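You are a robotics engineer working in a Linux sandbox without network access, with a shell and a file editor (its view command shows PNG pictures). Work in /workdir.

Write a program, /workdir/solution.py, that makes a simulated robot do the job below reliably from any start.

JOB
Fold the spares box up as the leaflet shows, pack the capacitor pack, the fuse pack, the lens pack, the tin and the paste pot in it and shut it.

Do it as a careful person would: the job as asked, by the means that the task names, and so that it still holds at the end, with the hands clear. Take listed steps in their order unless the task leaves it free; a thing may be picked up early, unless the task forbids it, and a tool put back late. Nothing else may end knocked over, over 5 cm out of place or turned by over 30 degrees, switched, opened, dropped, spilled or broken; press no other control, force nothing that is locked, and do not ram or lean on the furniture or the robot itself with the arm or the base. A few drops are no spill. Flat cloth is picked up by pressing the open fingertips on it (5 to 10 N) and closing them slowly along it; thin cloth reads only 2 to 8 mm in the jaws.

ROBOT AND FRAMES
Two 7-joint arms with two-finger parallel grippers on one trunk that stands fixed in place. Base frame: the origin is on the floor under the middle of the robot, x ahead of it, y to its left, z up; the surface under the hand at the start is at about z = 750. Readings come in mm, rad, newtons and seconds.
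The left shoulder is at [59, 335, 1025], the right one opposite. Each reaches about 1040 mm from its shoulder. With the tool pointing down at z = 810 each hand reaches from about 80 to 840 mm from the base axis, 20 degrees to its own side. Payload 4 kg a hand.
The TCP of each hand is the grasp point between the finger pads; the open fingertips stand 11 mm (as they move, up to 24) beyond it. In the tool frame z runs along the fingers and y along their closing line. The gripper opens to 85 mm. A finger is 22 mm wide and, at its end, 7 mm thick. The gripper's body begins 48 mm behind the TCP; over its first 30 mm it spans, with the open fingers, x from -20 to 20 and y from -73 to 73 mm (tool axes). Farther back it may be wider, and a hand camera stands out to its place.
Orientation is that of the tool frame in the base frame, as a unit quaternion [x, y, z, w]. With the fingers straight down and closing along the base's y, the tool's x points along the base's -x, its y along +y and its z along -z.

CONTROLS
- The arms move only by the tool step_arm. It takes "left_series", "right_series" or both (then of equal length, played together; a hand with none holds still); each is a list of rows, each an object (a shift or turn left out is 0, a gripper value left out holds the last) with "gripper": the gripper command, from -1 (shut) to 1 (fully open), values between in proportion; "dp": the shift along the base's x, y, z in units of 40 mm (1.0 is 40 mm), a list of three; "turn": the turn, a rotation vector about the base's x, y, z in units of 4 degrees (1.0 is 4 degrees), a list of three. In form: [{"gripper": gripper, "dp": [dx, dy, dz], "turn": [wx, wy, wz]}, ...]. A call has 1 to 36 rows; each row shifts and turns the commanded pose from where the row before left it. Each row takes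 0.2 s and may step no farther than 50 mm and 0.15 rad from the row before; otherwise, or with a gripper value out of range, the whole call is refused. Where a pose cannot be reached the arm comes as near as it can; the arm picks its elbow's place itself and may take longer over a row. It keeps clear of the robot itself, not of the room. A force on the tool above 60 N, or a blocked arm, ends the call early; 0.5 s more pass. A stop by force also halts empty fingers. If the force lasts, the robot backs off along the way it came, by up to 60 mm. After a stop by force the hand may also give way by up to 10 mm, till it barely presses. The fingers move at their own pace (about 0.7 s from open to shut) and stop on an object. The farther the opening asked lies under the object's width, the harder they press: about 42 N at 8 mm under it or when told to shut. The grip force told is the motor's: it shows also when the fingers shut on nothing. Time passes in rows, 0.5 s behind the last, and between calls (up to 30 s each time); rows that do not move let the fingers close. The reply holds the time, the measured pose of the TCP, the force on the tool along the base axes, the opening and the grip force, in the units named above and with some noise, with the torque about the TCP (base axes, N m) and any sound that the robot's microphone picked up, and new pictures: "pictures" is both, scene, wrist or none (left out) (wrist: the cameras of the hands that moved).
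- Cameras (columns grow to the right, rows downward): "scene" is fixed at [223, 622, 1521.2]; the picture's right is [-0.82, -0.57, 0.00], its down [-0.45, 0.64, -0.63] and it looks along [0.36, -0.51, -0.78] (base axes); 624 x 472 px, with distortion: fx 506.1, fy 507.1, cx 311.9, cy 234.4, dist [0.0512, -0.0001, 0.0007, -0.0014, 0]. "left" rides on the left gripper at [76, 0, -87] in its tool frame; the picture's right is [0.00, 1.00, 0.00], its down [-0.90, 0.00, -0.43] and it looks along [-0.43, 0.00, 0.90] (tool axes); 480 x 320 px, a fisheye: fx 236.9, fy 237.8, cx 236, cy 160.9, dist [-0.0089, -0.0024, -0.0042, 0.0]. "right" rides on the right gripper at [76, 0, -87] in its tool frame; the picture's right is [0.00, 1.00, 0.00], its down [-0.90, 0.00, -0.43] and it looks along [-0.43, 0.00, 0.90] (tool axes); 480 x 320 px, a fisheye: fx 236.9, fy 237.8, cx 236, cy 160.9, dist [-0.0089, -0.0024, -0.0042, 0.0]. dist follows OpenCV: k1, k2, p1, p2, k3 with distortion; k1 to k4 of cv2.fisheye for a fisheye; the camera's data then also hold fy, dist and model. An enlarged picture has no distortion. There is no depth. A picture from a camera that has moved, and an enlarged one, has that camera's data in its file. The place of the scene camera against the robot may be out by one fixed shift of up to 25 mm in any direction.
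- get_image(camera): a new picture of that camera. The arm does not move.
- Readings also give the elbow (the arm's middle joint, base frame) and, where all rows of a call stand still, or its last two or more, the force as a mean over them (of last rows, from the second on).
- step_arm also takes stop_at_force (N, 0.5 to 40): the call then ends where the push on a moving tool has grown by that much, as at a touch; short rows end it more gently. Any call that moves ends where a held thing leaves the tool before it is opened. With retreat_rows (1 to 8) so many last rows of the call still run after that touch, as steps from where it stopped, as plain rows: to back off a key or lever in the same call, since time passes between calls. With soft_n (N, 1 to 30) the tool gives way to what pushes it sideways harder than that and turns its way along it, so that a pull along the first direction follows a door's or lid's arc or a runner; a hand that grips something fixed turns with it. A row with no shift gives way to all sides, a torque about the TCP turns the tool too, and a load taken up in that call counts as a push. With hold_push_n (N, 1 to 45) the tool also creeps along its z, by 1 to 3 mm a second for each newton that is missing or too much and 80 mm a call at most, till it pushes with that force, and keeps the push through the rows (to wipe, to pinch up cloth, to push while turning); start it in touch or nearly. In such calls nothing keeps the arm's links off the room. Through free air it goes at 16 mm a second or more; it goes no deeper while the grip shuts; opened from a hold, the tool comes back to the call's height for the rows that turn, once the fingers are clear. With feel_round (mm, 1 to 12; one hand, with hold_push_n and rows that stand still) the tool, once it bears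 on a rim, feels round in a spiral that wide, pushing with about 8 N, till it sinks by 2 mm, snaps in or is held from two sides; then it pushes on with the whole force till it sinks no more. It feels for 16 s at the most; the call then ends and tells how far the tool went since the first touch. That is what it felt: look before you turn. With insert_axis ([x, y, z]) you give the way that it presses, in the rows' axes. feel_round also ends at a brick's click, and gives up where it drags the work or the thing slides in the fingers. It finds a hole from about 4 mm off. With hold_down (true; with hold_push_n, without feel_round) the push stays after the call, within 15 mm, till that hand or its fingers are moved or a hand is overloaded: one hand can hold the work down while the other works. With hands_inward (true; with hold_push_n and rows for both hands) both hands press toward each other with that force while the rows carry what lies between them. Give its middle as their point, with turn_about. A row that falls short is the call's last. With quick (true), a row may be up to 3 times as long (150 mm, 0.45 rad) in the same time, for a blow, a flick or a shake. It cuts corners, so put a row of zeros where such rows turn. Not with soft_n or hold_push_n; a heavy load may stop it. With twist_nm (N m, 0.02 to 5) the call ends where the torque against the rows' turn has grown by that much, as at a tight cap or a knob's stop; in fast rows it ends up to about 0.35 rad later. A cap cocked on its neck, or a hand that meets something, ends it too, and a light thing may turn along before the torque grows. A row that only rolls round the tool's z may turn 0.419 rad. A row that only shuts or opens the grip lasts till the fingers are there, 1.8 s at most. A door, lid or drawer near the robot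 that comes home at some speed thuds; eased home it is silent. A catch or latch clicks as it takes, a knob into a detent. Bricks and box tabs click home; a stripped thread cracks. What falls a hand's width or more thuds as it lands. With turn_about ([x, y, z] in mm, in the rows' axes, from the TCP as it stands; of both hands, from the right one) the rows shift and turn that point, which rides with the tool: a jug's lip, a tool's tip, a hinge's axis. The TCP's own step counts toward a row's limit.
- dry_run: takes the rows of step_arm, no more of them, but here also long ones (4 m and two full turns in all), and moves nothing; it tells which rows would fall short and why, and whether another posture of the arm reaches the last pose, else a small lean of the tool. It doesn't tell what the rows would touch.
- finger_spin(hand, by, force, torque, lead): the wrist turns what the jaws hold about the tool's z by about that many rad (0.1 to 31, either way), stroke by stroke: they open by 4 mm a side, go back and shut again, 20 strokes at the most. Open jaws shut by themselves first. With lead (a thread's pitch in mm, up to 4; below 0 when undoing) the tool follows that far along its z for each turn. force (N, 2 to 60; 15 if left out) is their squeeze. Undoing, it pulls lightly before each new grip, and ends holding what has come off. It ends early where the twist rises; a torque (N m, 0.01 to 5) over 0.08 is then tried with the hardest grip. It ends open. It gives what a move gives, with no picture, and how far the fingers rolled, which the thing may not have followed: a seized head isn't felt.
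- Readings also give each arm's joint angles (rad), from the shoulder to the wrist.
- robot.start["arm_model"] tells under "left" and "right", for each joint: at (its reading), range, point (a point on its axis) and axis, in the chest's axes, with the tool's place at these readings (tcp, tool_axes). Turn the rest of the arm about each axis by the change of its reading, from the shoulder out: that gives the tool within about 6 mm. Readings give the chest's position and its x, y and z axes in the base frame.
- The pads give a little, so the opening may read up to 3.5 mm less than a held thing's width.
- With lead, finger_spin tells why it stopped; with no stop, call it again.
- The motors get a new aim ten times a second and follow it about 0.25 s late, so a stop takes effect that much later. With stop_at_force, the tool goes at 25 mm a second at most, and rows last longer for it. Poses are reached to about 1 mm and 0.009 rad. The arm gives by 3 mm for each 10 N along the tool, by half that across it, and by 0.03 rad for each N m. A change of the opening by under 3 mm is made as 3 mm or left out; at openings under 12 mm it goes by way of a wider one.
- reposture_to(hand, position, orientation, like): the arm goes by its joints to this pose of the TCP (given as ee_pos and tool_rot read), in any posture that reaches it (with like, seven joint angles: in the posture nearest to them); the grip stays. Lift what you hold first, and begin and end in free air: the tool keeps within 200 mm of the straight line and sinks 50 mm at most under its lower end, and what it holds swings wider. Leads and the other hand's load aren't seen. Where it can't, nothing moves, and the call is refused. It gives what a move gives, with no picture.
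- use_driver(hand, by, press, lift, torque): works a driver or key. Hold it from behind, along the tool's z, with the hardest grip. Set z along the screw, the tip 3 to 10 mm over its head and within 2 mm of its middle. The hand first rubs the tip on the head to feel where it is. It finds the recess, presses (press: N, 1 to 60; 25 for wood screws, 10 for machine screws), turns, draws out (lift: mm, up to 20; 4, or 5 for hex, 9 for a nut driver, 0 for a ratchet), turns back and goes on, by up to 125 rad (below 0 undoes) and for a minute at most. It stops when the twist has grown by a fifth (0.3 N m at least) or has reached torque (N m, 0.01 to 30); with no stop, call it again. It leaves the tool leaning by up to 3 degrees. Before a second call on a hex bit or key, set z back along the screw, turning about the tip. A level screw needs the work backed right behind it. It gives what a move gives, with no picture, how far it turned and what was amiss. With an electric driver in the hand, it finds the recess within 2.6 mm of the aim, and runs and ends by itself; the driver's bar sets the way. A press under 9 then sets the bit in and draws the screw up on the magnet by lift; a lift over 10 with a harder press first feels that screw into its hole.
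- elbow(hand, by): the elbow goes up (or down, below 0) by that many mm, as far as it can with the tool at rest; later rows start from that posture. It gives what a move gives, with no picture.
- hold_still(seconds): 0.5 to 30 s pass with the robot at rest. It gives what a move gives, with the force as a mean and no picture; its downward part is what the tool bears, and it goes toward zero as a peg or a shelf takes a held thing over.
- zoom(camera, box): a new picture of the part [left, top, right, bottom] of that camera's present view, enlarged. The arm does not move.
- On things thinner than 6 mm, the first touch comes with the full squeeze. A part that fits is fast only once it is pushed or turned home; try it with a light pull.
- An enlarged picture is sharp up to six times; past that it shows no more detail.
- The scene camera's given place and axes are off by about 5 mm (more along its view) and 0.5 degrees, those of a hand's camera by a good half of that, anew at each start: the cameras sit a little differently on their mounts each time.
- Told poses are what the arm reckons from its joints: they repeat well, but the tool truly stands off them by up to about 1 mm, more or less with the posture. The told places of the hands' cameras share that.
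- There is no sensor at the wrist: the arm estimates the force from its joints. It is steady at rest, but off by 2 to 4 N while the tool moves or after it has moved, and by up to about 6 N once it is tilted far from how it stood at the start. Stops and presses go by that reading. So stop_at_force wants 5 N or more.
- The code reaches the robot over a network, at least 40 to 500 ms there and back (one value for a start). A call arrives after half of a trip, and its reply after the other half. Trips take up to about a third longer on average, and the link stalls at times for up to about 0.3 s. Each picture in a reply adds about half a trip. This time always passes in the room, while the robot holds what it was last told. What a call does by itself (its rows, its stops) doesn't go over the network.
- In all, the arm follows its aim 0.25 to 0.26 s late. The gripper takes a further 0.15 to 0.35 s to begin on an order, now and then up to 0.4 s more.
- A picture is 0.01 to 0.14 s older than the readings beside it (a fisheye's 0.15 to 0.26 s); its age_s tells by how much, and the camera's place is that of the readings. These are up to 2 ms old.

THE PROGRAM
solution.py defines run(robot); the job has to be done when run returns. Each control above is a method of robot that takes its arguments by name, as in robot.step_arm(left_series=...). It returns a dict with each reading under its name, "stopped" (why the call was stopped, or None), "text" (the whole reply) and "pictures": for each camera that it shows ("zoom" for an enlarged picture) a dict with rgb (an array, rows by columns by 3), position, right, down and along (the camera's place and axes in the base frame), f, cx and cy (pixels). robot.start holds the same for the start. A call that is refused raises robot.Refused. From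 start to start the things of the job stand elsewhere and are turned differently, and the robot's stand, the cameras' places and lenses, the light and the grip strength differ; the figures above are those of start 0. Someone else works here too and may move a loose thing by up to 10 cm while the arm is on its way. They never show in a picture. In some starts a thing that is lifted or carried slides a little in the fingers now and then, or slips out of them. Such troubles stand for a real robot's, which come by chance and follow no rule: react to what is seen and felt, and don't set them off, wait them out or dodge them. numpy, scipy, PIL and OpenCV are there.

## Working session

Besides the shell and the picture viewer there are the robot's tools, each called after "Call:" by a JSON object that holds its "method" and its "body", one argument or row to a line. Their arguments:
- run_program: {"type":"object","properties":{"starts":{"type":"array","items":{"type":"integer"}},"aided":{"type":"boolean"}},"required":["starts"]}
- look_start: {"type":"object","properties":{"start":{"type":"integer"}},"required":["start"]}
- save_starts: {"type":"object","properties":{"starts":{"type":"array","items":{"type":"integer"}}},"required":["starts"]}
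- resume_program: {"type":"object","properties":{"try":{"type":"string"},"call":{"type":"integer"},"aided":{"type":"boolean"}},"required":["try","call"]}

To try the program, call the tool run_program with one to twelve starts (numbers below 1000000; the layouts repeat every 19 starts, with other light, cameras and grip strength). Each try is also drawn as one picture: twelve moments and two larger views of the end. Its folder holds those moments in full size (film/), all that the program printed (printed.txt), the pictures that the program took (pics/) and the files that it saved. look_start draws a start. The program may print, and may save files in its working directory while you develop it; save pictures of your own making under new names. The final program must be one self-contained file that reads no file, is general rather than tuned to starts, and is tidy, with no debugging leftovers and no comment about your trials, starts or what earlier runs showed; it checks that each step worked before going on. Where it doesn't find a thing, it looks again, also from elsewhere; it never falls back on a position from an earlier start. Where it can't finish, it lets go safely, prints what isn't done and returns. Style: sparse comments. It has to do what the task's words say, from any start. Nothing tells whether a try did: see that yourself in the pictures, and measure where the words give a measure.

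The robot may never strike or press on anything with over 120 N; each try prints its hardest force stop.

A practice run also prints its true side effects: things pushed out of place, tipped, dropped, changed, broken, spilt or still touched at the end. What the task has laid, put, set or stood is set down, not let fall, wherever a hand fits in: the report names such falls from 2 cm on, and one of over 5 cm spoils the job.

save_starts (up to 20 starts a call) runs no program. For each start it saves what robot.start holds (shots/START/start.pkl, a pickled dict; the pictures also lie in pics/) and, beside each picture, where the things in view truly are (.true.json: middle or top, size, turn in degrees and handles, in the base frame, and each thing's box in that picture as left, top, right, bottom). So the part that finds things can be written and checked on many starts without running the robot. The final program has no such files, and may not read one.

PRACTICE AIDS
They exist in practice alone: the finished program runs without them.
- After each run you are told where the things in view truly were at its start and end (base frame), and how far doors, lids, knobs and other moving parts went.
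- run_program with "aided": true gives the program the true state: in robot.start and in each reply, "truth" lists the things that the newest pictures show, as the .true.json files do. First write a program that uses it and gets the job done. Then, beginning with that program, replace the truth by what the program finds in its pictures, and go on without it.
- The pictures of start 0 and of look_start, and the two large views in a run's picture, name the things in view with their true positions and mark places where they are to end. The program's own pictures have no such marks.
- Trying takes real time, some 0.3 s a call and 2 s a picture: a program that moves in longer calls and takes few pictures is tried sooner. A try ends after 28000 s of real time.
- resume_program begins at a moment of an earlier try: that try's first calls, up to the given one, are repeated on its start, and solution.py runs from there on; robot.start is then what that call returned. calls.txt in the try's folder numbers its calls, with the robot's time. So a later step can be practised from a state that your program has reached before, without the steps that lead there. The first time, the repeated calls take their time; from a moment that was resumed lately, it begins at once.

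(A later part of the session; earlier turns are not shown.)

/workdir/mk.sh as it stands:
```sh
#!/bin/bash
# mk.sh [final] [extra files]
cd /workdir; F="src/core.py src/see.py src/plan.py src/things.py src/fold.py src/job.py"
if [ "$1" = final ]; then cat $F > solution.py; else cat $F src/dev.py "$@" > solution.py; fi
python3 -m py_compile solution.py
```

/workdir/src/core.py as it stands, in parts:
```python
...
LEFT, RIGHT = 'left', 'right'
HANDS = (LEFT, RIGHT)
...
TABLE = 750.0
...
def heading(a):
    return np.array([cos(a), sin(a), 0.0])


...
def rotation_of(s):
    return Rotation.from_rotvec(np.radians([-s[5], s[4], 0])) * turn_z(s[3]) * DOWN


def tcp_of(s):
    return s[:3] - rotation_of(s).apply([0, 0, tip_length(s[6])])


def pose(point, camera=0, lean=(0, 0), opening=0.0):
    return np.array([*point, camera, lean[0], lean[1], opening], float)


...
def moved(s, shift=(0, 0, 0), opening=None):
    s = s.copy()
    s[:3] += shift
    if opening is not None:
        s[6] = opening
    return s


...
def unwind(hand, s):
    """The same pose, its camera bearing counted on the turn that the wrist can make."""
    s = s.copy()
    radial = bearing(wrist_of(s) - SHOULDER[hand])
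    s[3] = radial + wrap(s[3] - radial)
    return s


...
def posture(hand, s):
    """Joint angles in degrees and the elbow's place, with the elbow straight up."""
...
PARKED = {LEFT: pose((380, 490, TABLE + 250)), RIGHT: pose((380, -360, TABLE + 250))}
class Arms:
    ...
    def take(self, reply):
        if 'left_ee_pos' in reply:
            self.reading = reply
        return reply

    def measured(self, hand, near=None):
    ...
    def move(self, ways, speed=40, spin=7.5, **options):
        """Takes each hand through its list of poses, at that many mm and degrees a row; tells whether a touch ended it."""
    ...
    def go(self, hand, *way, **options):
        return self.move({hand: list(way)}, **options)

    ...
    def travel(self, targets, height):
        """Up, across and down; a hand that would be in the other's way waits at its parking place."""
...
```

```bash
cd /workdir && f(){ grep -v "can: row 1'\]" runs/042_start$1/out.txt; }; f 9 | grep -A9 "^unpin" | cut -c1-250; grep -A26 "## unpin" runs/042_start9/log.txt | grep -E "^c|elbow" | sed 's/^\(c[0-9]*\) [^|]*|/\1/' | cut -c1-130; cat tmp/ik.py | head -60
```

```text
unpin_lid s16 c290 t502 at [470.  84.] -12
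   #35 c296 lr q0.88,0.89 mv [ 1.8 -0.9] 0.5 err [-0.2  0.1] -0.1 b 0 wt 72/81 bw 24/24 l 7/7 f 47/51 fe- 82 fe+ 81/90 (0.4s)
pack['capacitor pack'] s17 c296 t514 at [471.  82.] -11
  note c298 t522: ['right hand out of reach, approached as far as the arm can: row 14 (row 14: joint 6, 7 at its end (1 is at the shoulder); short by 20.0 mm and 0.087 rad)']
  note c299 t523: ['right hand out of reach, approached as far as the arm can: row 1 (row 1: joint 6, 7 at its end (1 is at the shoulder); short by 26.0 mm and 0.105 rad)']
  note c300 t523: ['right hand out of reach, approached as far as the arm can: row 1 (row 1: joint 6, 7 at its end (1 is at the shoulder); short by 26.0 mm and 0.105 rad)']
  note c301 t524: ['right hand out of reach, approached as far as the arm can: row 1 (row 1: joint 6, 7 at its end (1 is at the shoulder); short by 26.0 mm and 0.105 rad)']
  TROUBLE c301: a pose is out of reach
  note c304 t528: ['the right forearm leant on something, up to 35 N', 'stopped in row 5 (right hand): the arm was blocked (forearm on something outside); the commanded pose is now the measured one']
  note c305 t529: ['the right forearm leant on something, up to 11 N']
c291 [ -0.  157.9   5.1] w0.0 F[-0.5 -1.2 28.7] j[  28   61  -35   77 -146  -25   80]
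c292 [  0.5 116.8  74.4] w0.0 F[ 0.6  0.1 -0.3] j[  22   54  -40   80 -151  -33   84]
c293 [ 19.8  20.5 150.3] w0.0 F[-0.3  1.9  0.4] j[  28   53  -42   57 -147  -80  105]
c294 [ 20.3  20.2 150. ] w0.0 F[-0.1  1.8  0.9] j[  28   53  -42   57 -147  -80  105]
c295 [ 20.3  20.2 150. ] w0.0 F[-0.1  1.8  0.9] j[  28   53  -42   57 -147  -80  105]
c296 [ 20.3  20.2 150. ] w0.0 F[-0.1  1.8  0.9] j[  28   53  -42   57 -147  -80  105]
c297 [ 18.7  21.1 150.1] w0.0 F[0.  1.8 1. ] j[  28   53  -42   57 -147  -80  105]
c298 [  90.7 -320.6  165.7] w0.0 F[-1.  -0.1  1.5] j[ -25   81 -119   94 -103 -117  175]
c299 [  89.6 -321.   165.7] w0.0 F[-1.1  0.2  1.5] j[ -25   81 -119   95 -103 -117  175]
c300 [  89.6 -322.4  165.9] w0.0 F[-0.8 -0.2  1.7] j[ -25   81 -119   95 -103 -117  175]
c301 [  88.9 -323.   165.8] w0.0 F[-0.8  0.1  1.9] j[ -25   81 -119   95 -103 -117  175]
c302 [  88.9 -322.9  165.8] w0.0 F[-0.7  0.2  1.9] j[ -25   81 -119   95 -103 -117  175]
c303 [  88.9 -322.9  165.8] w0.0 F[-0.8  0.1  1.8] j[ -25   81 -119   95 -103 -117  175]
c304 [  70.  -334.6  174.9] w0.0 F[-0.3 -0.6 -0.5] j[ -29   75 -115   98 -109 -112  165]
c305 [  70.5 -333.9  175.2] w0.0 F[-0.1 -0.6 -0.2] j[ -29   75 -115   98 -109 -111  166]
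c306 [  68.5 -330.5  172.7] w0.0 F[-0.5 -0.4 -0.4] j[ -30   73 -112   98 -111 -108  167]
import os,sys,re; os.chdir('/workdir/tmp/m'); sys.path.insert(0,'/workdir')
from solution import *
AX=np.array([(0,0,-1),(0,1,0),(0,0,1),(0,1,0),(0,0,1),(0,1,0),(0,0,1)],float)
def fk(h,q):
    q=q*MIRROR[h]**np.arange(1,8); R=np.eye(3); p=SHOULDER[h].copy(); A=[];P=[]
    for i in range(7):
        A.append(R@AX[i]*MIRROR[h]**(i+1)); P.append(p.copy()); R=R@Rotation.from_rotvec(AX[i]*q[i]).as_matrix()
        p=p+R[:,2]*{2:UPPER_ARM,4:FOREARM,6:WRIST_TO_TCP}.get(i,0)
    J=np.array([np.r_[np.cross(a,p-o),a] for a,o in zip(A,P)]).T
    return p,Rotation.from_matrix(R),J,P[3]
def follow(h,q,q1,n=40,W=np.ones(7)):
    p0,R0,_,_=fk(h,q); p1,R1,_,_=fk(h,q1); dr=(R1*R0.inv()).as_rotvec()
    for t in np.linspace(0,1,n+1)[1:]:
        for _ in range(2):
            p,R,J,_=fk(h,q); e=np.r_[p0+t*(p1-p0)-p,(Rotation.from_rotvec(t*dr)*R0*R.inv()).as_rotvec()]
            q=q+W*(np.linalg.pinv(J*W)@e)
    return q
def swivel(h,q):
    p,R,_,e=fk(h,q); w=p-R.apply([0,0,WRIST_TO_TCP]); d=w-SHOULDER[h]; d/=np.linalg.norm(d); up=UP-d*d[2]; up/=np.linalg.norm(up); v=e-SHOULDER[h]
    return np.degrees(np.arctan2(v@np.cross(d,up),v@up))
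if __name__=='__main__':
  for run in ('041_start2','041_start9'):
    t=open(f'/workdir/runs/{run}/log.txt').read()
    for h in HANDS:
        Q=np.radians([[int(x) for x in m.split()] for m in re.findall(r' j\[([^\]]*)\]',t)])[HANDS.index(h)::2]; out=[]
        for i in range(len(Q)-1):
            if abs(swivel(h,Q[i+1])-swivel(h,Q[i]))>5: out.append('c%d %.0f>%.0f(%.0f)'%(i+2,swivel(h,Q[i]),swivel(h,Q[i+1]),swivel(h,follow(h,Q[i],Q[i+1]))))
        print(run,h,' '.join(out[:16]+out[-8:]))
```

```bash
cd /workdir && cat > tmp/j6.py <<'E'
import re,sys,glob,numpy as np
for d in sorted(glob.glob('/workdir/runs/%03d_*'%int(sys.argv[1]))):
    step='';M={}
    for l in open(d+'/log.txt'):
        if l.startswith('## ') and ' s' in l and ' at ' in l and not l.startswith('##  '): step=l.split(' s')[0][3:]
        elif l[0]=='c':
            for h,m in zip('LR',re.findall(r' j\[([^\]]*)\]',l)):
                q=[int(x) for x in m.split()]
                if q[5]<32 or abs(q[4])>75 or abs(q[6])>165: M.setdefault((step,h),[]).append((q[5],l.split()[0],q[4],q[6]))
    print(d[-7:],'; '.join('%s %s %s j5=%d j6=%d j7=%d'%(k[0][:12],k[1],min(v)[1],min(v)[2],min(v)[0],min(v)[3]) for k,v in list(M.items())[:9]))
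E
python3 tmp/j6.py 42; grep -A14 "## fold_tuck\[('wing', -1" runs/042_start9/log.txt | grep -E "^c|elbow" | sed 's/^\(c[0-9]*\) [^|]*|/\1/' | cut -c1-130
```

```text
_start0 new L c2 j5=2 j6=73 j7=167; raise_side[1 L c29 j5=-10 j6=21 j7=29;  L c49 j5=9 j6=24 j7=77; raise_side[2 R c62 j5=52 j6=23 j7=92; fold_ear[1,  R c77 j5=51 j6=26 j7=95; lock_front R c174 j5=-14 j6=-25 j7=-21; fold_ear[-1, L c197 j5=-2 j6=17 j7=11; lift_back L c221 j5=-2 j6=28 j7=38; fold_tuck[(' L c249 j5=-2 j6=22 j7=38
start12 lock_front R c134 j5=-15 j6=-51 j7=-63;  R c391 j5=1 j6=-6 j7=0; fold_ear[-1, R c155 j5=-27 j6=26 j7=-65; fold_ear[-1, L c158 j5=18 j6=22 j7=14; fold_ear[1,  R c163 j5=-27 j6=26 j7=-65; lift_back R c171 j5=-25 j6=30 j7=-67; fold_tuck[(' R c205 j5=-22 j6=25 j7=-96; fold_tuck[(' L c212 j5=5 j6=31 j7=46; fold_tuck[(' R c223 j5=-22 j6=25 j7=-96
start16 new R c2 j5=12 j6=77 j7=170; raise_side[1 R c26 j5=-54 j6=9 j7=-86;  R c379 j5=-53 j6=10 j7=101;  L c47 j5=-12 j6=30 j7=-101; raise_side[2 R c61 j5=66 j6=6 j7=87; fold_ear[1,  R c76 j5=63 j6=13 j7=93; lift_front R c104 j5=-9 j6=27 j7=-53; lock_front R c133 j5=-38 j6=-15 j7=22; fold_ear[-1, L c156 j5=9 j6=21 j7=-21
_start5  L c42 j5=-5 j6=30 j7=-34; lock_front R c127 j5=-39 j6=-4 j7=21; fold_ear[-1, L c151 j5=-6 j6=12 j7=-8; lift_back L c175 j5=-5 j6=17 j7=28; fold_tuck[(' L c203 j5=-7 j6=11 j7=25;  R c364 j5=-26 j6=14 j7=75
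_start9 raise_side[1 L c26 j5=-40 j6=23 j7=-53;  L c41 j5=-39 j6=27 j7=-55; lift_front R c106 j5=-6 j6=28 j7=-50; lock_front R c181 j5=-133 j6=-72 j7=96;  R c184 j5=-133 j6=-72 j7=96; fold_ear[-1, R c193 j5=-151 j6=-32 j7=110; fold_ear[-1, L c196 j5=-8 j6=19 j7=-10; fold_ear[1,  R c201 j5=-152 j6=-32 j7=110; lift_back R c210 j5=-153 j6=-45 j7=106
c231 [-4.2 30.4  9.8] w0.0 F[-0.4  0.8 -0.2] j[  25   53  -31   87 -153  -35  106]
c232 [  0.6 126.2 100. ] w0.0 F[ 1.2  0.7 -0.7] j[  23   52  -41   77 -152  -37   85]
c233 [  0.5 126.1 100.2] w0.0 F[ 1.1  0.4 -1.6] j[  27   50  -31   77 -166  -35   94]
## elbow right 129->97 off 0.7
c234 [  0.6 126.   99.9] w0.0 F[ 1.1  0.5 -1.5] j[  27   50  -31   77 -166  -35   94]
c235 [  0.6 126.   99.9] w0.0 F[ 1.1  0.5 -1.5] j[  27   50  -31   77 -166  -35   94]
c236 [  0.6 126.   99.9] w0.0 F[ 1.1  0.5 -1.5] j[  27   50  -31   77 -166  -35   94]
c237 [  1.3 125.8  68.8] w0.0 F[ 0.5  1.4 -0.1] j[  26   53  -34   79 -159  -31   89]
c238 [  0.6 157.5  16. ] w0.0 F[ 0.9  0.2 -1.2] j[  28   61  -36   74 -149  -30   82]
c239 [  0.6 158.6  16.4] w0.0 F[ 0.7 -0.4 -0.8] j[  28   61  -36   74 -149  -30   82]
c240 [  0.8 159.    5.5] w0.0 F[-2.  -3.9 13.8] j[  28   62  -36   75 -147  -28   81]
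```

```bash
cd /workdir && cat > exp/r1.py <<'E'
def run(robot):
    A=Arms(robot)
    def J(h): return np.degrees(A.reading[h+'_joint angles']).round()
    def rp(h,s,flip,tag):
        s=unwind(h,s); q=posture(h,s)[0]
        if flip: q=q*[1,1,1,1,1,-1,1]+[0,0,0,0,-180*np.sign(q[4]),0,-180*np.sign(q[6])]
        t=A.reading['time']; a=J(h)
        try:
            r=A.take(robot.reposture_to(hand=h,position=list(tcp_of(s)),orientation=list(rotation_of(s).as_quat()),like=list(np.radians(q))))
            A.goal[h]=s; print(tag,a,'->',J(h),'like',q.round(),'dt %.1f'%(A.reading['time']-t),'off',A.measured(h)[:6]-s[:6],'elb %.0f'%np.linalg.norm(posture(h,s)[1]-A.reading[h+'_elbow']),r['stopped'])
        except robot.Refused as e: print(tag,a,'like',q.round(),'REFUSED',str(e)[:200])
    A.move({h:[moved(A.goal[h],opening=0)] for h in HANDS})
    rp(RIGHT,A.goal[RIGHT],0,'same'); rp(LEFT,A.goal[LEFT],0,'sameL')
    A.travel({LEFT:PARKED[LEFT],RIGHT:pose((480,-100,TABLE+200),-30)},150)
    rp(RIGHT,A.goal[RIGHT],0,'reset')
    rp(RIGHT,A.goal[RIGHT],1,'flip direct')
    rp(RIGHT,A.goal[RIGHT],0,'unflip direct')
    for lean in (30,45,58):
        s=pose((680,-100,TABLE+200),-30,lean*heading(200)); A.go(RIGHT,s)
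        rp(RIGHT,s,1,'flip lean %d'%lean)
        if J(RIGHT)[5]<0: break
    A.go(RIGHT,pose((520,-100,TABLE+200),-30)); print(J(RIGHT))
    rp(RIGHT,s,0,'unflip to leaning')
    A.go(RIGHT,pose((520,-100,TABLE+200),-30)); print(J(RIGHT))
    rp(RIGHT,pose((480,0,TABLE+100),120),0,'far')
E
./mk.sh exp/r1.py
```

```text
(no output)
```

Call:
{"method": "run_program", "body": {
  "starts": [9]
}}

```text
start 9: the program ran to its end; ended at 68 s after 14 calls; force stops 0; side effects: none; picture: runs/043_start9/film.png
truly, at the start (base frame, mm): spares box middle [425.0, 140.0, 752.0], turned -33.0 degrees; capacitor pack middle [446.0, -188.0, 767.0], turned -65.0 degrees; spares box inside top [426.0, 142.0, 753.0], turned -33.0 degrees; fuse pack middle [281.0, -240.0, 764.0], turned -58.0 degrees; lens pack middle [386.0, -255.0, 765.0], turned -67.0 degrees; tin middle [354.0, -196.0, 764.0], turned -56.0 degrees; paste pot middle [314.0, -301.0, 766.0], turned -56.0 degrees; spares box front wall middle [373.0, 62.0, 752.0], turned to -0.0 degrees (shut 90.0, open 0.0); spares box wall top middle [358.0, 40.0, 752.0], turned to -0.0 degrees (shut 90.0, open 0.0); spares box inner wall middle [344.0, 19.0, 752.0], turned to 0.0 degrees (shut 90.0, open 0.0); spares box right front ear middle [475.0, -9.0, 752.0], turned to -0.0 degrees (shut 90.0, open 0.0); spares box left front ear middle [268.0, 128.0, 752.0], turned to 0.0 degrees (shut 90.0, open 0.0); spares box right side middle [528.0, 72.0, 752.0], turned to -0.0 degrees (shut 90.0, open 0.0); spares box left side middle [321.0, 209.0, 752.0], turned to 0.0 degrees (shut 90.0, open 0.0); spares box back wall middle [477.0, 219.0, 752.0], turned to -0.0 degrees (shut 90.0, open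 0.0); black parts tray middle [371.0, -227.0, 755.0], turned -62.0 degrees
truly, at the end (base frame, mm): spares box middle [425.0, 140.0, 752.0], turned -33.0 degrees; capacitor pack middle [446.0, -188.0, 767.0], turned -65.0 degrees; spares box inside top [426.0, 142.0, 753.0], turned -33.0 degrees; fuse pack middle [281.0, -240.0, 764.0], turned -58.0 degrees; lens pack middle [386.0, -255.0, 765.0], turned -67.0 degrees; tin middle [354.0, -196.0, 764.0], turned -56.0 degrees; paste pot middle [314.0, -301.0, 766.0], turned -56.0 degrees; spares box right front ear middle [475.0, -9.0, 752.0], turned to -0.0 degrees (shut 90.0, open 0.0); spares box right side middle [528.0, 72.0, 752.0], turned to -0.0 degrees (shut 90.0, open 0.0); spares box front wall middle [373.0, 62.0, 752.0], turned to -0.0 degrees (shut 90.0, open 0.0); spares box wall top middle [358.0, 40.0, 752.0], turned to -0.0 degrees (shut 90.0, open 0.0); spares box inner wall middle [344.0, 19.0, 752.0], turned to 0.0 degrees (shut 90.0, open 0.0); spares box right back ear middle [580.0, 150.0, 752.0], turned to 0.0 degrees (shut 90.0, open 0.0); spares box back wall middle [477.0, 219.0, 752.0], turned to -0.0 degrees (shut 90.0, open 0.0); spares box left front ear middle [268.0, 128.0, 752.0], turned to 0.0 degrees (shut 90.0, open 0.0); black parts tray middle [371.0, -227.0, 755.0], turned -62.0 degrees
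truly, parts that move: spares box front wall turns from 90 (shut) to 0 (open) degrees: -0 at the start, -0 to -0 on the way, -0 at the end; spares box wall top turns from 90 (shut) to 0 (open) degrees: -0 at the start, -0 to -0 on the way, -0 at the end; spares box inner wall turns from 90 (shut) to 0 (open) degrees: 0 at the start, 0 to 0 on the way, 0 at the end; spares box right front ear turns from 90 (shut) to 0 (open) degrees: -0 at the start, -0 to -0 on the way, -0 at the end; spares box left front ear turns from 90 (shut) to 0 (open) degrees: 0 at the start, 0 to 0 on the way, 0 at the end; spares box right side turns from 90 (shut) to 0 (open) degrees: -0 at the start, -0 to -0 on the way, -0 at the end; spares box left side turns from 90 (shut) to 0 (open) degrees: 0 at the start, 0 to 0 on the way, 0 at the end; spares box back wall turns from 90 (shut) to 0 (open) degrees: -0 at the start, -0 to -0 on the way, -0 at the end
same [  33.   27.   65.   85.  -25.   83. -147.] -> [  -8.   19.    1.   84.   -0.   77. -171.] like [  -8.   19.   -0.   84.   -0.   77. -172.] dt 3.6 off [ 0.3 -0.1 -0.7  0.  -0.1  0.2] elb 1 None
sameL [ 38.  16.  -5.  88.   2.  76. 136.] -> [ 40.  16.  -3.  88.   1.  76. 137.] like [ 42.  16.   0.  87.   0.  76. 137.] dt 0.9 off [-0.3  0.  -0.2 -0.1 -0.1 -0. ] elb 7 None
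reset [ 11.  29. -29.  85.  15.  69. -72.] -> [ 28.  27.  -1.  85.   0.  68. -59.] like [ 29.  27.  -0.  85.  -0.  68. -59.] dt 2.0 off [-0.3 -0.1  0.5  0.1  0.1  0.1] elb 5 None
flip direct [ 28.  27.  -1.  85.   0.  68. -59.] -> [  -8.   66. -103.   84. -113. -105.   69.] like [ 29.  27.   0.  85.  -0. -68. 121.] dt 11.8 off [ 0.5 -0.5  0.5  0.2 -0.1  0.1] elb 332 None
unflip direct [  -8.   66. -103.   84. -113. -105.   69.] -> [ 29.  26.   1.  86.  -1.  68. -58.] like [ 29.  27.  -0.  85.  -0.  68. -59.] dt 9.5 off [ 0.6 -0.2  0.4  0.2 -0.1 -0.1] elb 2 None
flip lean 30 [ 21.  31.   1.  87.  -2.  32. -49.] -> [  12.   32.  -13.   87. -166.  -33.  119.] like [  21.   31.    0.   86. -179.  -32.  128.] dt 9.7 off [ 0.1 -0.1  0.5 -0.   0.   0. ] elb 34 None
[   9.   35.  -31.   77. -162.  -73.  109.]
unflip to leaning [   9.   35.  -31.   77. -162.  -73.  109.] -> [ 21.  31.   0.  87.   0.  32. -51.] like [ 21.  31.  -0.  86.   1.  32. -52.] dt 9.5 off [ 0.2  0.8 -0.2 -0.1 -0.2 -0.1] elb 3 None
[ 27.  31.   1.  78.  -0.  71. -56.]
far [ 27.  31.   1.  78.  -0.  71. -56.] -> [37. 39. -2. 82.  2. 58. 81.] like [39. 40. -0. 82. -0. 59. 81.] dt 7.7 off [-0.4 -0.1  0.2 -0.   0.   0.3] elb 10 None
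```

```bash
cd /workdir && python3 tmp/lv.py 42:12:31:t 42:12:31:c 42:0:12:t 42:0:12:c && grep -A22 "## lift_front" runs/042_start0/log.txt | grep -E "^c" | sed 's/^\(c[0-9]*\) [^|]*|/\1/' | cut -c1-70 | tail -11;  grep -A22 "## lift_front" runs/042_start12/log.txt | grep -E "^c" | sed 's/^\(c[0-9]*\) [^|]*|/\1/' | cut -c1-70 | sed -n 4,12p
```

```text
c108 [-107.2 -153.7    0.4] w0.0 F[-13.4  -0.8   8.3] j[ 67  42  15 10
c109 [ -99.7 -144.    37.6] w0.0 F[0.3 0.4 0. ] j[ 69  39  19 101 -17 
c110 [-100.2  -89.5   74.9] w0.0 F[ 0.1 -0.8  0. ] j[ 70  41  20  87 -
c111 [  18.5 -120.7  119. ] w0.0 F[-0.3  1.4  0.7] j[ 56  38  20  82 -
c112 [  19.1 -120.4  119.2] w0.0 F[-1.1  0.4  0.7] j[ 56  38  20  82 -
c113 [  19.1 -120.4  119.2] w0.0 F[-1.1  0.4  0.7] j[ 56  38  20  82 -
c114 [-123.8  -45.3   74. ] w0.0 F[ 0.3 -0.8  1. ] j[ 72  45  20  79 -
c115 [-123.8  -45.4   74.2] w0.0 F[ 0.3 -0.8  1. ] j[ 72  45  20  79 -
c116 [-123.8  -45.4   74.2] w0.0 F[ 0.3 -0.8  1. ] j[ 72  45  20  79 -
c117 [-121.2  -45.1   32. ] w0.0 F[ 0.4 -0.1  0.4] j[ 71  48  19  81 -
c118 [-112.8  -45.3   31.8] w0.0 F[-4.7 -1.5  0.6] j[ 70  49  18  80 -
c104 [-112.6 -155.4   11.6] w0.0 F[ 0.8 -0.9 -0.5] j[ 76  42  17 101 -
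c105 [-112.4 -154.7   -0.7] w0.0 F[ 2.4 -2.4  2. ] j[ 75  43  17 101 -
c106 [-112.3 -154.7   -0.7] w0.0 F[-0.5 -2.2  1.6] j[ 75  43  17 101 -
c107 [-107.2 -154.7   -0.4] w0.0 F[-13.8  -1.2   3.6] j[ 73  43  16 10
c108 [-106.6 -154.8   -0.4] w0.0 F[-12.8  -2.    3.5] j[ 73  43  16 10
c109 [-103.4 -147.3   34.9] w0.0 F[-7.6 -2.5 -5.7] j[ 74  40  18  99 -
c110 [-97.9 -89.6  74.8] w0.0 F[ 0.9 -0.2 -0.7] j[ 72  42  19  85 -16 
c111 [  20.2 -121.6  118.9] w0.0 F[ 0.5  0.4 -2.1] j[ 61  34  20  91 -
c112 [  20.2 -121.6  119.1] w0.0 F[ 0.5  0.4 -1.9] j[ 61  34  20  91 -
```

View /workdir/tmp/a.png

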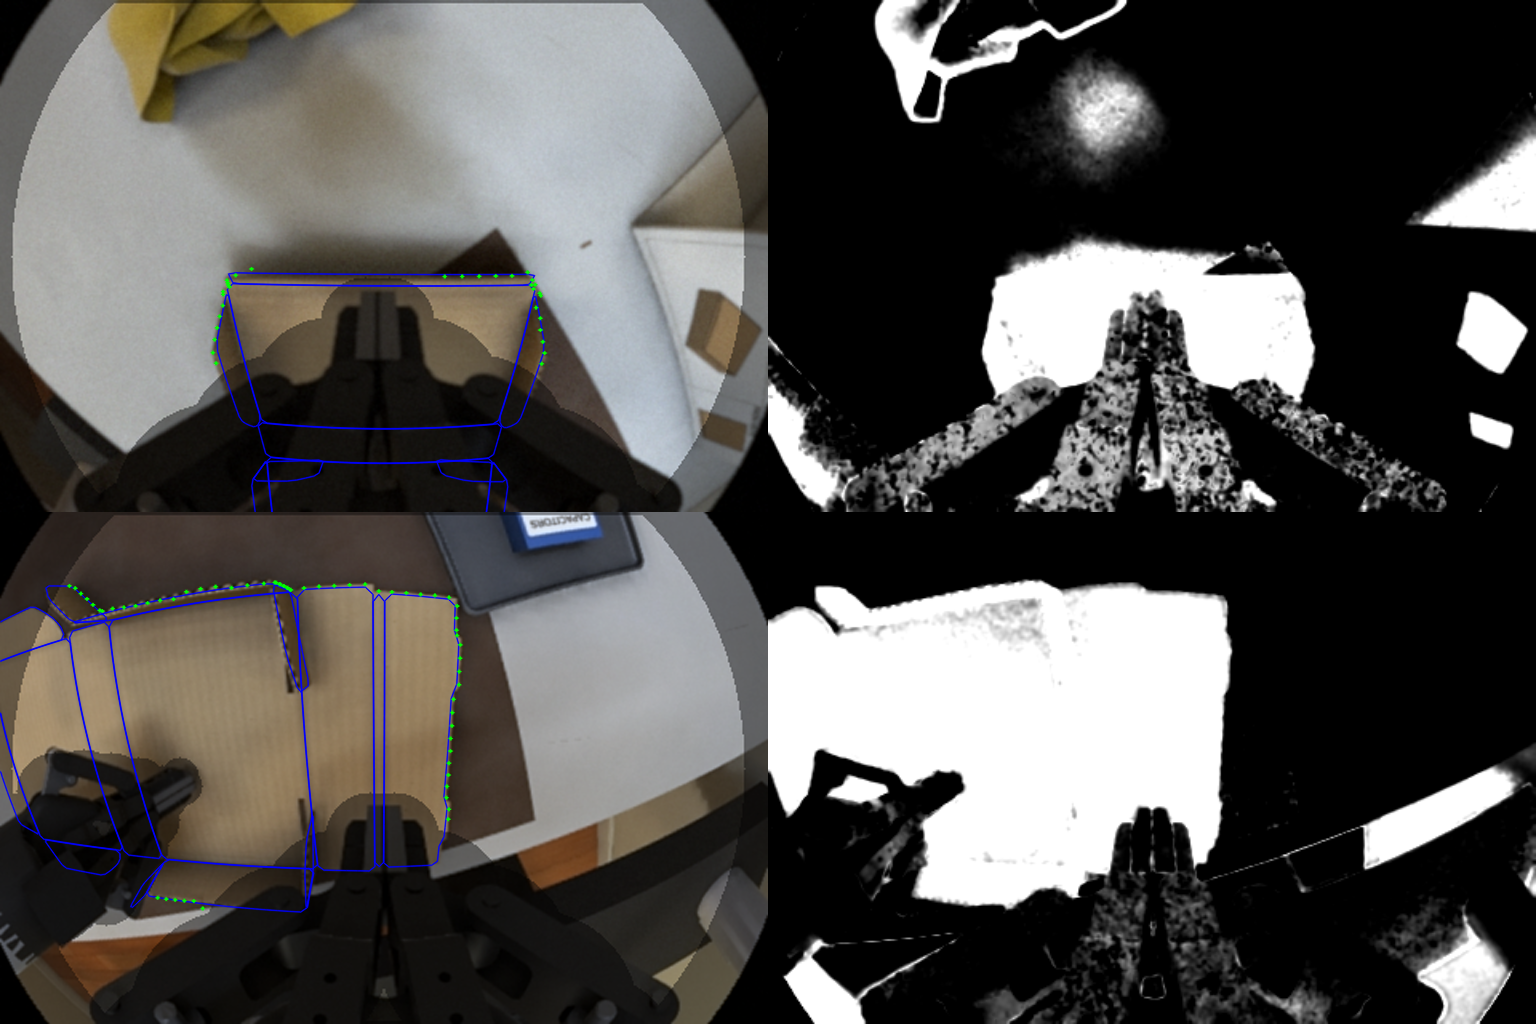

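```bash
cd /workdir && ls && cat mk.sh && wc -l core.py see.py plan.py things.py fold.py job.py dev.py && cat core.py
```

```text
__pycache__
exp
mk.sh
pics
runs
shots
solution.py
src
start0
tmp
#!/bin/bash
# mk.sh [final] [extra files]
cd /workdir; F="src/core.py src/see.py src/plan.py src/things.py src/fold.py src/job.py"
if [ "$1" = final ]; then cat $F > solution.py; else cat $F src/dev.py "$@" > solution.py; fi
python3 -m py_compile solution.py
0 totalwc: core.py: No such file or directory
wc: see.py: No such file or directory
wc: plan.py: No such file or directory
wc: things.py: No such file or directory
wc: fold.py: No such file or directory
wc: job.py: No such file or directory
wc: dev.py: No such file or directory
```

```bash
cd /workdir && cat see.py
```

```text
cat: see.py: No such file or directory
```

```bash
cd /workdir && cat fold.py
```

```text
cat: fold.py: No such file or directory
```

```bash
cd /workdir && cat job.py
```

```text
cat: job.py: No such file or directory
```

```bash
cd /workdir/src && wc -l *.py && cat core.py
```

```text
   302 core.py
   237 core_old.py
   252 core_v2.py
   124 dev.py
    43 dev_old.py
   243 fold.py
   118 fold_old.py
   446 job.py
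   110 lib0.py
   102 lib1.py
    62 ops.py
    54 plan.py
   317 see.py
   286 see_v2.py
    67 things.py
  2763 total
import itertools
import re
from contextlib import suppress
from functools import partial

import cv2
import numpy as np
from scipy.signal import fftconvolve
from scipy.spatial.transform import Rotation

LEFT, RIGHT = 'left', 'right'
HANDS = (LEFT, RIGHT)
OTHER = {LEFT: RIGHT, RIGHT: LEFT}
MIRROR = {LEFT: 1, RIGHT: -1}
TABLE = 750.0
UP = np.array([0.0, 0.0, 1.0])
DOWN = Rotation.from_quat([1, 0, 0, 0])
SHOULDER = {LEFT: np.array([59.0, 335.0, 1025.0]), RIGHT: np.array([59.0, -335.0, 1025.0])}
UPPER_ARM, FOREARM, WRIST_TO_TCP = 420.8, 314.4, 309.5
FINGER = 11.0  # half the width of a finger
GIVE = 0.6  # mm that a fingertip yields sideways for each newton


class Trouble(Exception):
    pass


def sin(a):
    return np.sin(np.radians(a))


def cos(a):
    return np.cos(np.radians(a))


def heading(a):
    return np.array([cos(a), sin(a), 0.0])


def bearing(v):
    return np.degrees(np.arctan2(v[1], v[0]))


def wrap(a):
    return (a + 180) % 360 - 180


def turn_z(a):
    return Rotation.from_euler('z', a, degrees=True)


class Frame:
    """A frame lying on the table."""

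    def __init__(self, x, y, yaw):
        self.origin = np.array([x, y, TABLE], float)
        self.yaw = float(yaw)
        self.axes = turn_z(yaw).as_matrix()

    def world(self, q):
        return self.origin + np.asarray(q, float) @ self.axes.T

    def local(self, p):
        return (np.asarray(p, float) - self.origin) @ self.axes

    def place(self, s):
        return np.array([*self.world(s[:3]), s[3] + self.yaw, *(self.axes[:2, :2] @ s[4:6]), s[6]])


WORLD = Frame(0, 0, 0)

# A hand pose is [fingertip x, y, z, bearing of its camera, lean of the hand along x, y, opening].


def tip_length(opening):
    return np.sqrt(57.5 ** 2 - (opening / 2 - 5.5) ** 2) - 33


def rotation_of(s):
    return Rotation.from_rotvec(np.radians([-s[5], s[4], 0])) * turn_z(s[3]) * DOWN


def tcp_of(s):
    return s[:3] - rotation_of(s).apply([0, 0, tip_length(s[6])])


def pose(point, camera=0, lean=(0, 0), opening=0.0):
    return np.array([*point, camera, lean[0], lean[1], opening], float)


def on_edge(point, camera, toward, lean, upper=False):
    """Shut fingers leaning toward a bearing, with the lower or the upper edge of their end at the point."""
    half = FINGER * abs(cos(camera - toward)) + 4 * abs(sin(camera - toward))
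    offset = half * (cos(lean) * heading(toward) - sin(lean) * UP)
    return pose(point + (offset if upper else -offset), camera, lean * heading(toward))


def moved(s, shift=(0, 0, 0), opening=None):
    s = s.copy()
    s[:3] += shift
    if opening is not None:
        s[6] = opening
    return s


def at_height(s, z):
    return moved(s, (z - s[2]) * UP)


def wrist_of(s):
    return tcp_of(s) - rotation_of(s).apply([0, 0, WRIST_TO_TCP])


def unwind(hand, s):
    """The same pose, its camera bearing counted on the turn that the wrist can make."""
    s = s.copy()
    radial = bearing(wrist_of(s) - SHOULDER[hand])
    s[3] = radial + wrap(s[3] - radial)
    return s


def rows_between(a, b, speed, spin):
    turn = abs(b[3] - a[3]) + np.linalg.norm(b[4:6] - a[4:6])
    return max(1, int(np.ceil(max(np.linalg.norm(tcp_of(b) - tcp_of(a)) / speed, turn / spin) - 1e-6)))


def posture(hand, s):
    """Joint angles in degrees and the elbow's place, with the elbow straight up."""
    d = wrist_of(s) - SHOULDER[hand]
    span = np.clip(np.linalg.norm(d), 120, UPPER_ARM + FOREARM - 0.1)
    bend = np.degrees(np.arccos((span ** 2 - UPPER_ARM ** 2 - FOREARM ** 2) / (2 * UPPER_ARM * FOREARM)))
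    tilt = np.degrees(np.arctan2(np.hypot(d[0], d[1]), d[2]) - np.arctan2(FOREARM * sin(bend), UPPER_ARM + FOREARM * cos(bend)))
    forearm = Rotation.from_euler('ZY', [bearing(d), tilt + bend], degrees=True)
    wrist = (forearm.inv() * rotation_of(s) * turn_z(180)).as_euler('ZYZ', degrees=True)
    elbow = SHOULDER[hand] + UPPER_ARM * (heading(bearing(d)) * sin(tilt) + UP * cos(tilt))
    return np.array([-bearing(d), tilt, 0, bend, *wrist]) * MIRROR[hand] ** np.arange(1, 8), elbow


# Balls round a finger: how far out from the tool's axis, how much farther for each mm of opening, how far behind the tip, radius.
FINGER_BALLS = np.array([(4, 0.5, 6, 14), (4, 0.5, 22, 14), (12, 0.5, 40, 20), (22, 0.5, 58, 22), (32, 0.35, 76, 23), (38, 0.1, 95, 23)])
BODY_BALLS = np.array([(80, 0, 129, 35), (50, 0, 140, 28)] + [(0, 0, back, 46) for back in range(130, 340, 40)], float)


def balls(hand, s):
    """Centres and radii of balls that cover the hand and its arm."""
    fingers = [(0, side * (out + gain * s[6]), back, radius) for out, gain, back, radius in FINGER_BALLS for side in (-1, 1)]
    body = BODY_BALLS + [0, 0, tip_length(s[6]) - tip_length(0), 0]
    own = np.vstack([fingers, body])
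    elbow, wrist = posture(hand, s)[1], wrist_of(s)
    arm = [wrist + t * (elbow - wrist) for t in np.linspace(0.17, 1, 6)] + [elbow + t * (SHOULDER[hand] - elbow) for t in (0.2, 0.4, 0.6)]
    return np.vstack([s[:3] + rotation_of(s).apply(own[:, :3] * [1, 1, -1]), arm]), np.concatenate([own[:, 3], [52] * len(arm)])


def clearance(poses):
    (a, ra), (b, rb) = (balls(h, poses[h]) for h in HANDS)
    return (np.linalg.norm(a[:, None] - b, axis=2) - ra[:, None] - rb).min()


def narrowest(ways):
    """The least clearance while both hands go through their lists of poses."""
    stages = np.array([ways[h] for h in HANDS]).transpose(1, 0, 2)
    return min(clearance(dict(zip(HANDS, a + t * (b - a)))) for a, b in zip(stages, stages[1:])
               for t in np.linspace(0, 1, 2 + int(np.abs(b - a).max() / 30)))


def ease(hand, s):
    """About how many mm a pose lies inside what the arm can do."""
    span = np.linalg.norm(wrist_of(s) - SHOULDER[hand])
    return min(700 - span, span - 260, 3 * (170 - abs(posture(hand, s)[0][6])), np.hypot(s[0], s[1]) - 270)


PARKED = {LEFT: pose((380, 490, TABLE + 250)), RIGHT: pose((380, -360, TABLE + 250))}


class Arms:
    def __init__(self, robot):
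        self.robot = robot
        self.settled = True
        self.reading = robot.start
        self.goal = {}
        for hand in HANDS:
            s = self.measured(hand, 0)
            roll = np.degrees(self.reading[hand + '_joint angles'][6])
            self.goal[hand] = self.measured(hand, bearing(wrist_of(s) - SHOULDER[hand]) - MIRROR[hand] * roll)

    def take(self, reply):
        if 'left_ee_pos' in reply:
            self.reading = reply
        return reply

    def measured(self, hand, near=None):
        near = self.goal[hand][3] if near is None else near
        rot = Rotation.from_quat(self.reading[hand + '_tool_rot'])
        opening = float(np.clip(self.opening(hand), 0, 85))
        up = -rot.apply(UP)
        side = np.hypot(up[0], up[1])
        lean = up[:2] / max(side, 1e-9) * np.degrees(np.arctan2(side, up[2]))
        upright = Rotation.from_rotvec(np.radians([lean[1], -lean[0], 0])) * rot
        camera = near + wrap(bearing(upright.apply([1, 0, 0])) - near)
        tip = np.array(self.reading[hand + '_ee_pos']) - up * tip_length(opening)
        return np.array([*tip, camera, *lean, opening])

    def opening(self, hand):
        return self.reading[hand + '_grip_width']

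    def force(self, hand):
        return np.array(self.reading[hand + '_contact_force'], float)

    def resync(self, hand):
        s = self.measured(hand)
        tcp = tcp_of(s)
        s[6] = self.goal[hand][6]
        self.goal[hand] = moved(s, tcp - tcp_of(s))

    def true_up(self, hand):
        """For a hand at rest in free air: a stop may have left it somewhere else than it was sent."""
        if np.linalg.norm(tcp_of(self.goal[hand]) - self.reading[hand + '_ee_pos']) > 2:
            self.resync(hand)

    def raise_elbow(self, hand):
        if np.linalg.norm(posture(hand, self.goal[hand])[1] - self.reading[hand + '_elbow']) > 55:
            with suppress(self.robot.Refused):
                self.take(self.robot.elbow(hand=hand, by=300))
                self.settled = False

    def move(self, ways, speed=40, spin=7.5, **options):
        """Takes each hand through its list of poses, at that many mm and degrees a row; tells whether a touch ended it."""
        count = max(len(way) for way in ways.values())
        ways = {h: [unwind(h, s) for s in way + way[-1:] * (count - len(way))] for h, way in ways.items()}
        done = misses = 0
        while True:
            paths, progress = {h: [self.goal[h]] for h in ways}, [done]
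            while progress[-1] < count and len(progress) <= 36:
                left = max(rows_between(paths[h][-1], ways[h][progress[-1]], speed, spin) for h in ways)
                for h, path in paths.items():
                    path.append(path[-1] + (ways[h][progress[-1]] - path[-1]) / left)
                progress.append(progress[-1] + (left == 1))
            series = {h + '_series': self.rows(path) for h, path in paths.items()}
            reply = self.take(self.robot.step_arm(**series, **options))
            self.settled = False
            short = {h: int(row) for h, row in re.findall(r'(left|right) hand out of reach[^\n]*?row (\d+)', reply['text'])}
            slip = [int(row) - 1 for row in re.findall(r'stopped in row (\d+)[^\n]*?left the tool', reply['text'])]
            last = min([*short.values(), *slip, len(progress) - 1])
            done, misses = progress[last], misses + bool(short or slip)
            for h, path in paths.items():
                self.goal[h] = path[last]
                if reply['stopped'] or h in short:
                    self.resync(h)
            if misses > 3:
                raise Trouble('a pose is out of reach')
            stopped = reply['stopped'] and not slip
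            if stopped and 'stop_at_force' not in options:
                raise Trouble(reply['stopped'])
            if stopped or done == count:
                return stopped

    @staticmethod
    def rows(path):
        rows = []
        for a, b in zip(path, path[1:]):
            rows.append({'dp': list(np.round((tcp_of(b) - tcp_of(a)) / 40, 7)),
                         'turn': list(np.round((rotation_of(b) * rotation_of(a).inv()).as_rotvec(degrees=True) / 4, 7)),
                         'gripper': float(np.clip(b[6] / 42.5 - 1, -1, 1))})
        return rows

    def go(self, hand, *way, **options):
        return self.move({hand: list(way)}, **options)

    def grip(self, hand, opening):
        """Moves the fingers alone and returns the opening that they reach."""
        s = self.goal[hand]
        self.go(hand, moved(s, tcp_of(s) - tcp_of(moved(s, opening=opening)), opening))
        return self.opening(hand)

    def travel(self, targets, height):
        """Up, across and down; a hand that would be in the other's way waits at its parking place."""
        def aloft(hand, s):
            return unwind(hand, at_height(s, max(s[2], TABLE + height)))

        best = (-np.inf, None)
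        for detour in ((), (LEFT,), (RIGHT,), HANDS):
            ways = {}
            for h, target in targets.items():
                start, end = aloft(h, self.goal[h]), aloft(h, target)
                middle = [PARKED[h]] * 2 if h in detour else [start, end]
                ways[h] = [start, *middle, end]
            gap = min(10, narrowest({h: ways.get(h, [self.goal[h]] * 4) for h in HANDS}))
            if gap > best[0] + 2:
                best = (gap, ways)
        self.move({h: [*way, targets[h]] for h, way in best[1].items()})
        for hand in targets:
            self.raise_elbow(hand)

    def wait(self, seconds):
        self.settled = True
        return self.take(self.robot.hold_still(seconds=seconds))

    def look(self, hand):
        if not self.settled:
            self.wait(0.5)
        picture = self.take(self.robot.get_image(camera=hand))['pictures'][hand]
        return picture, {h: self.measured(h) for h in HANDS}
```

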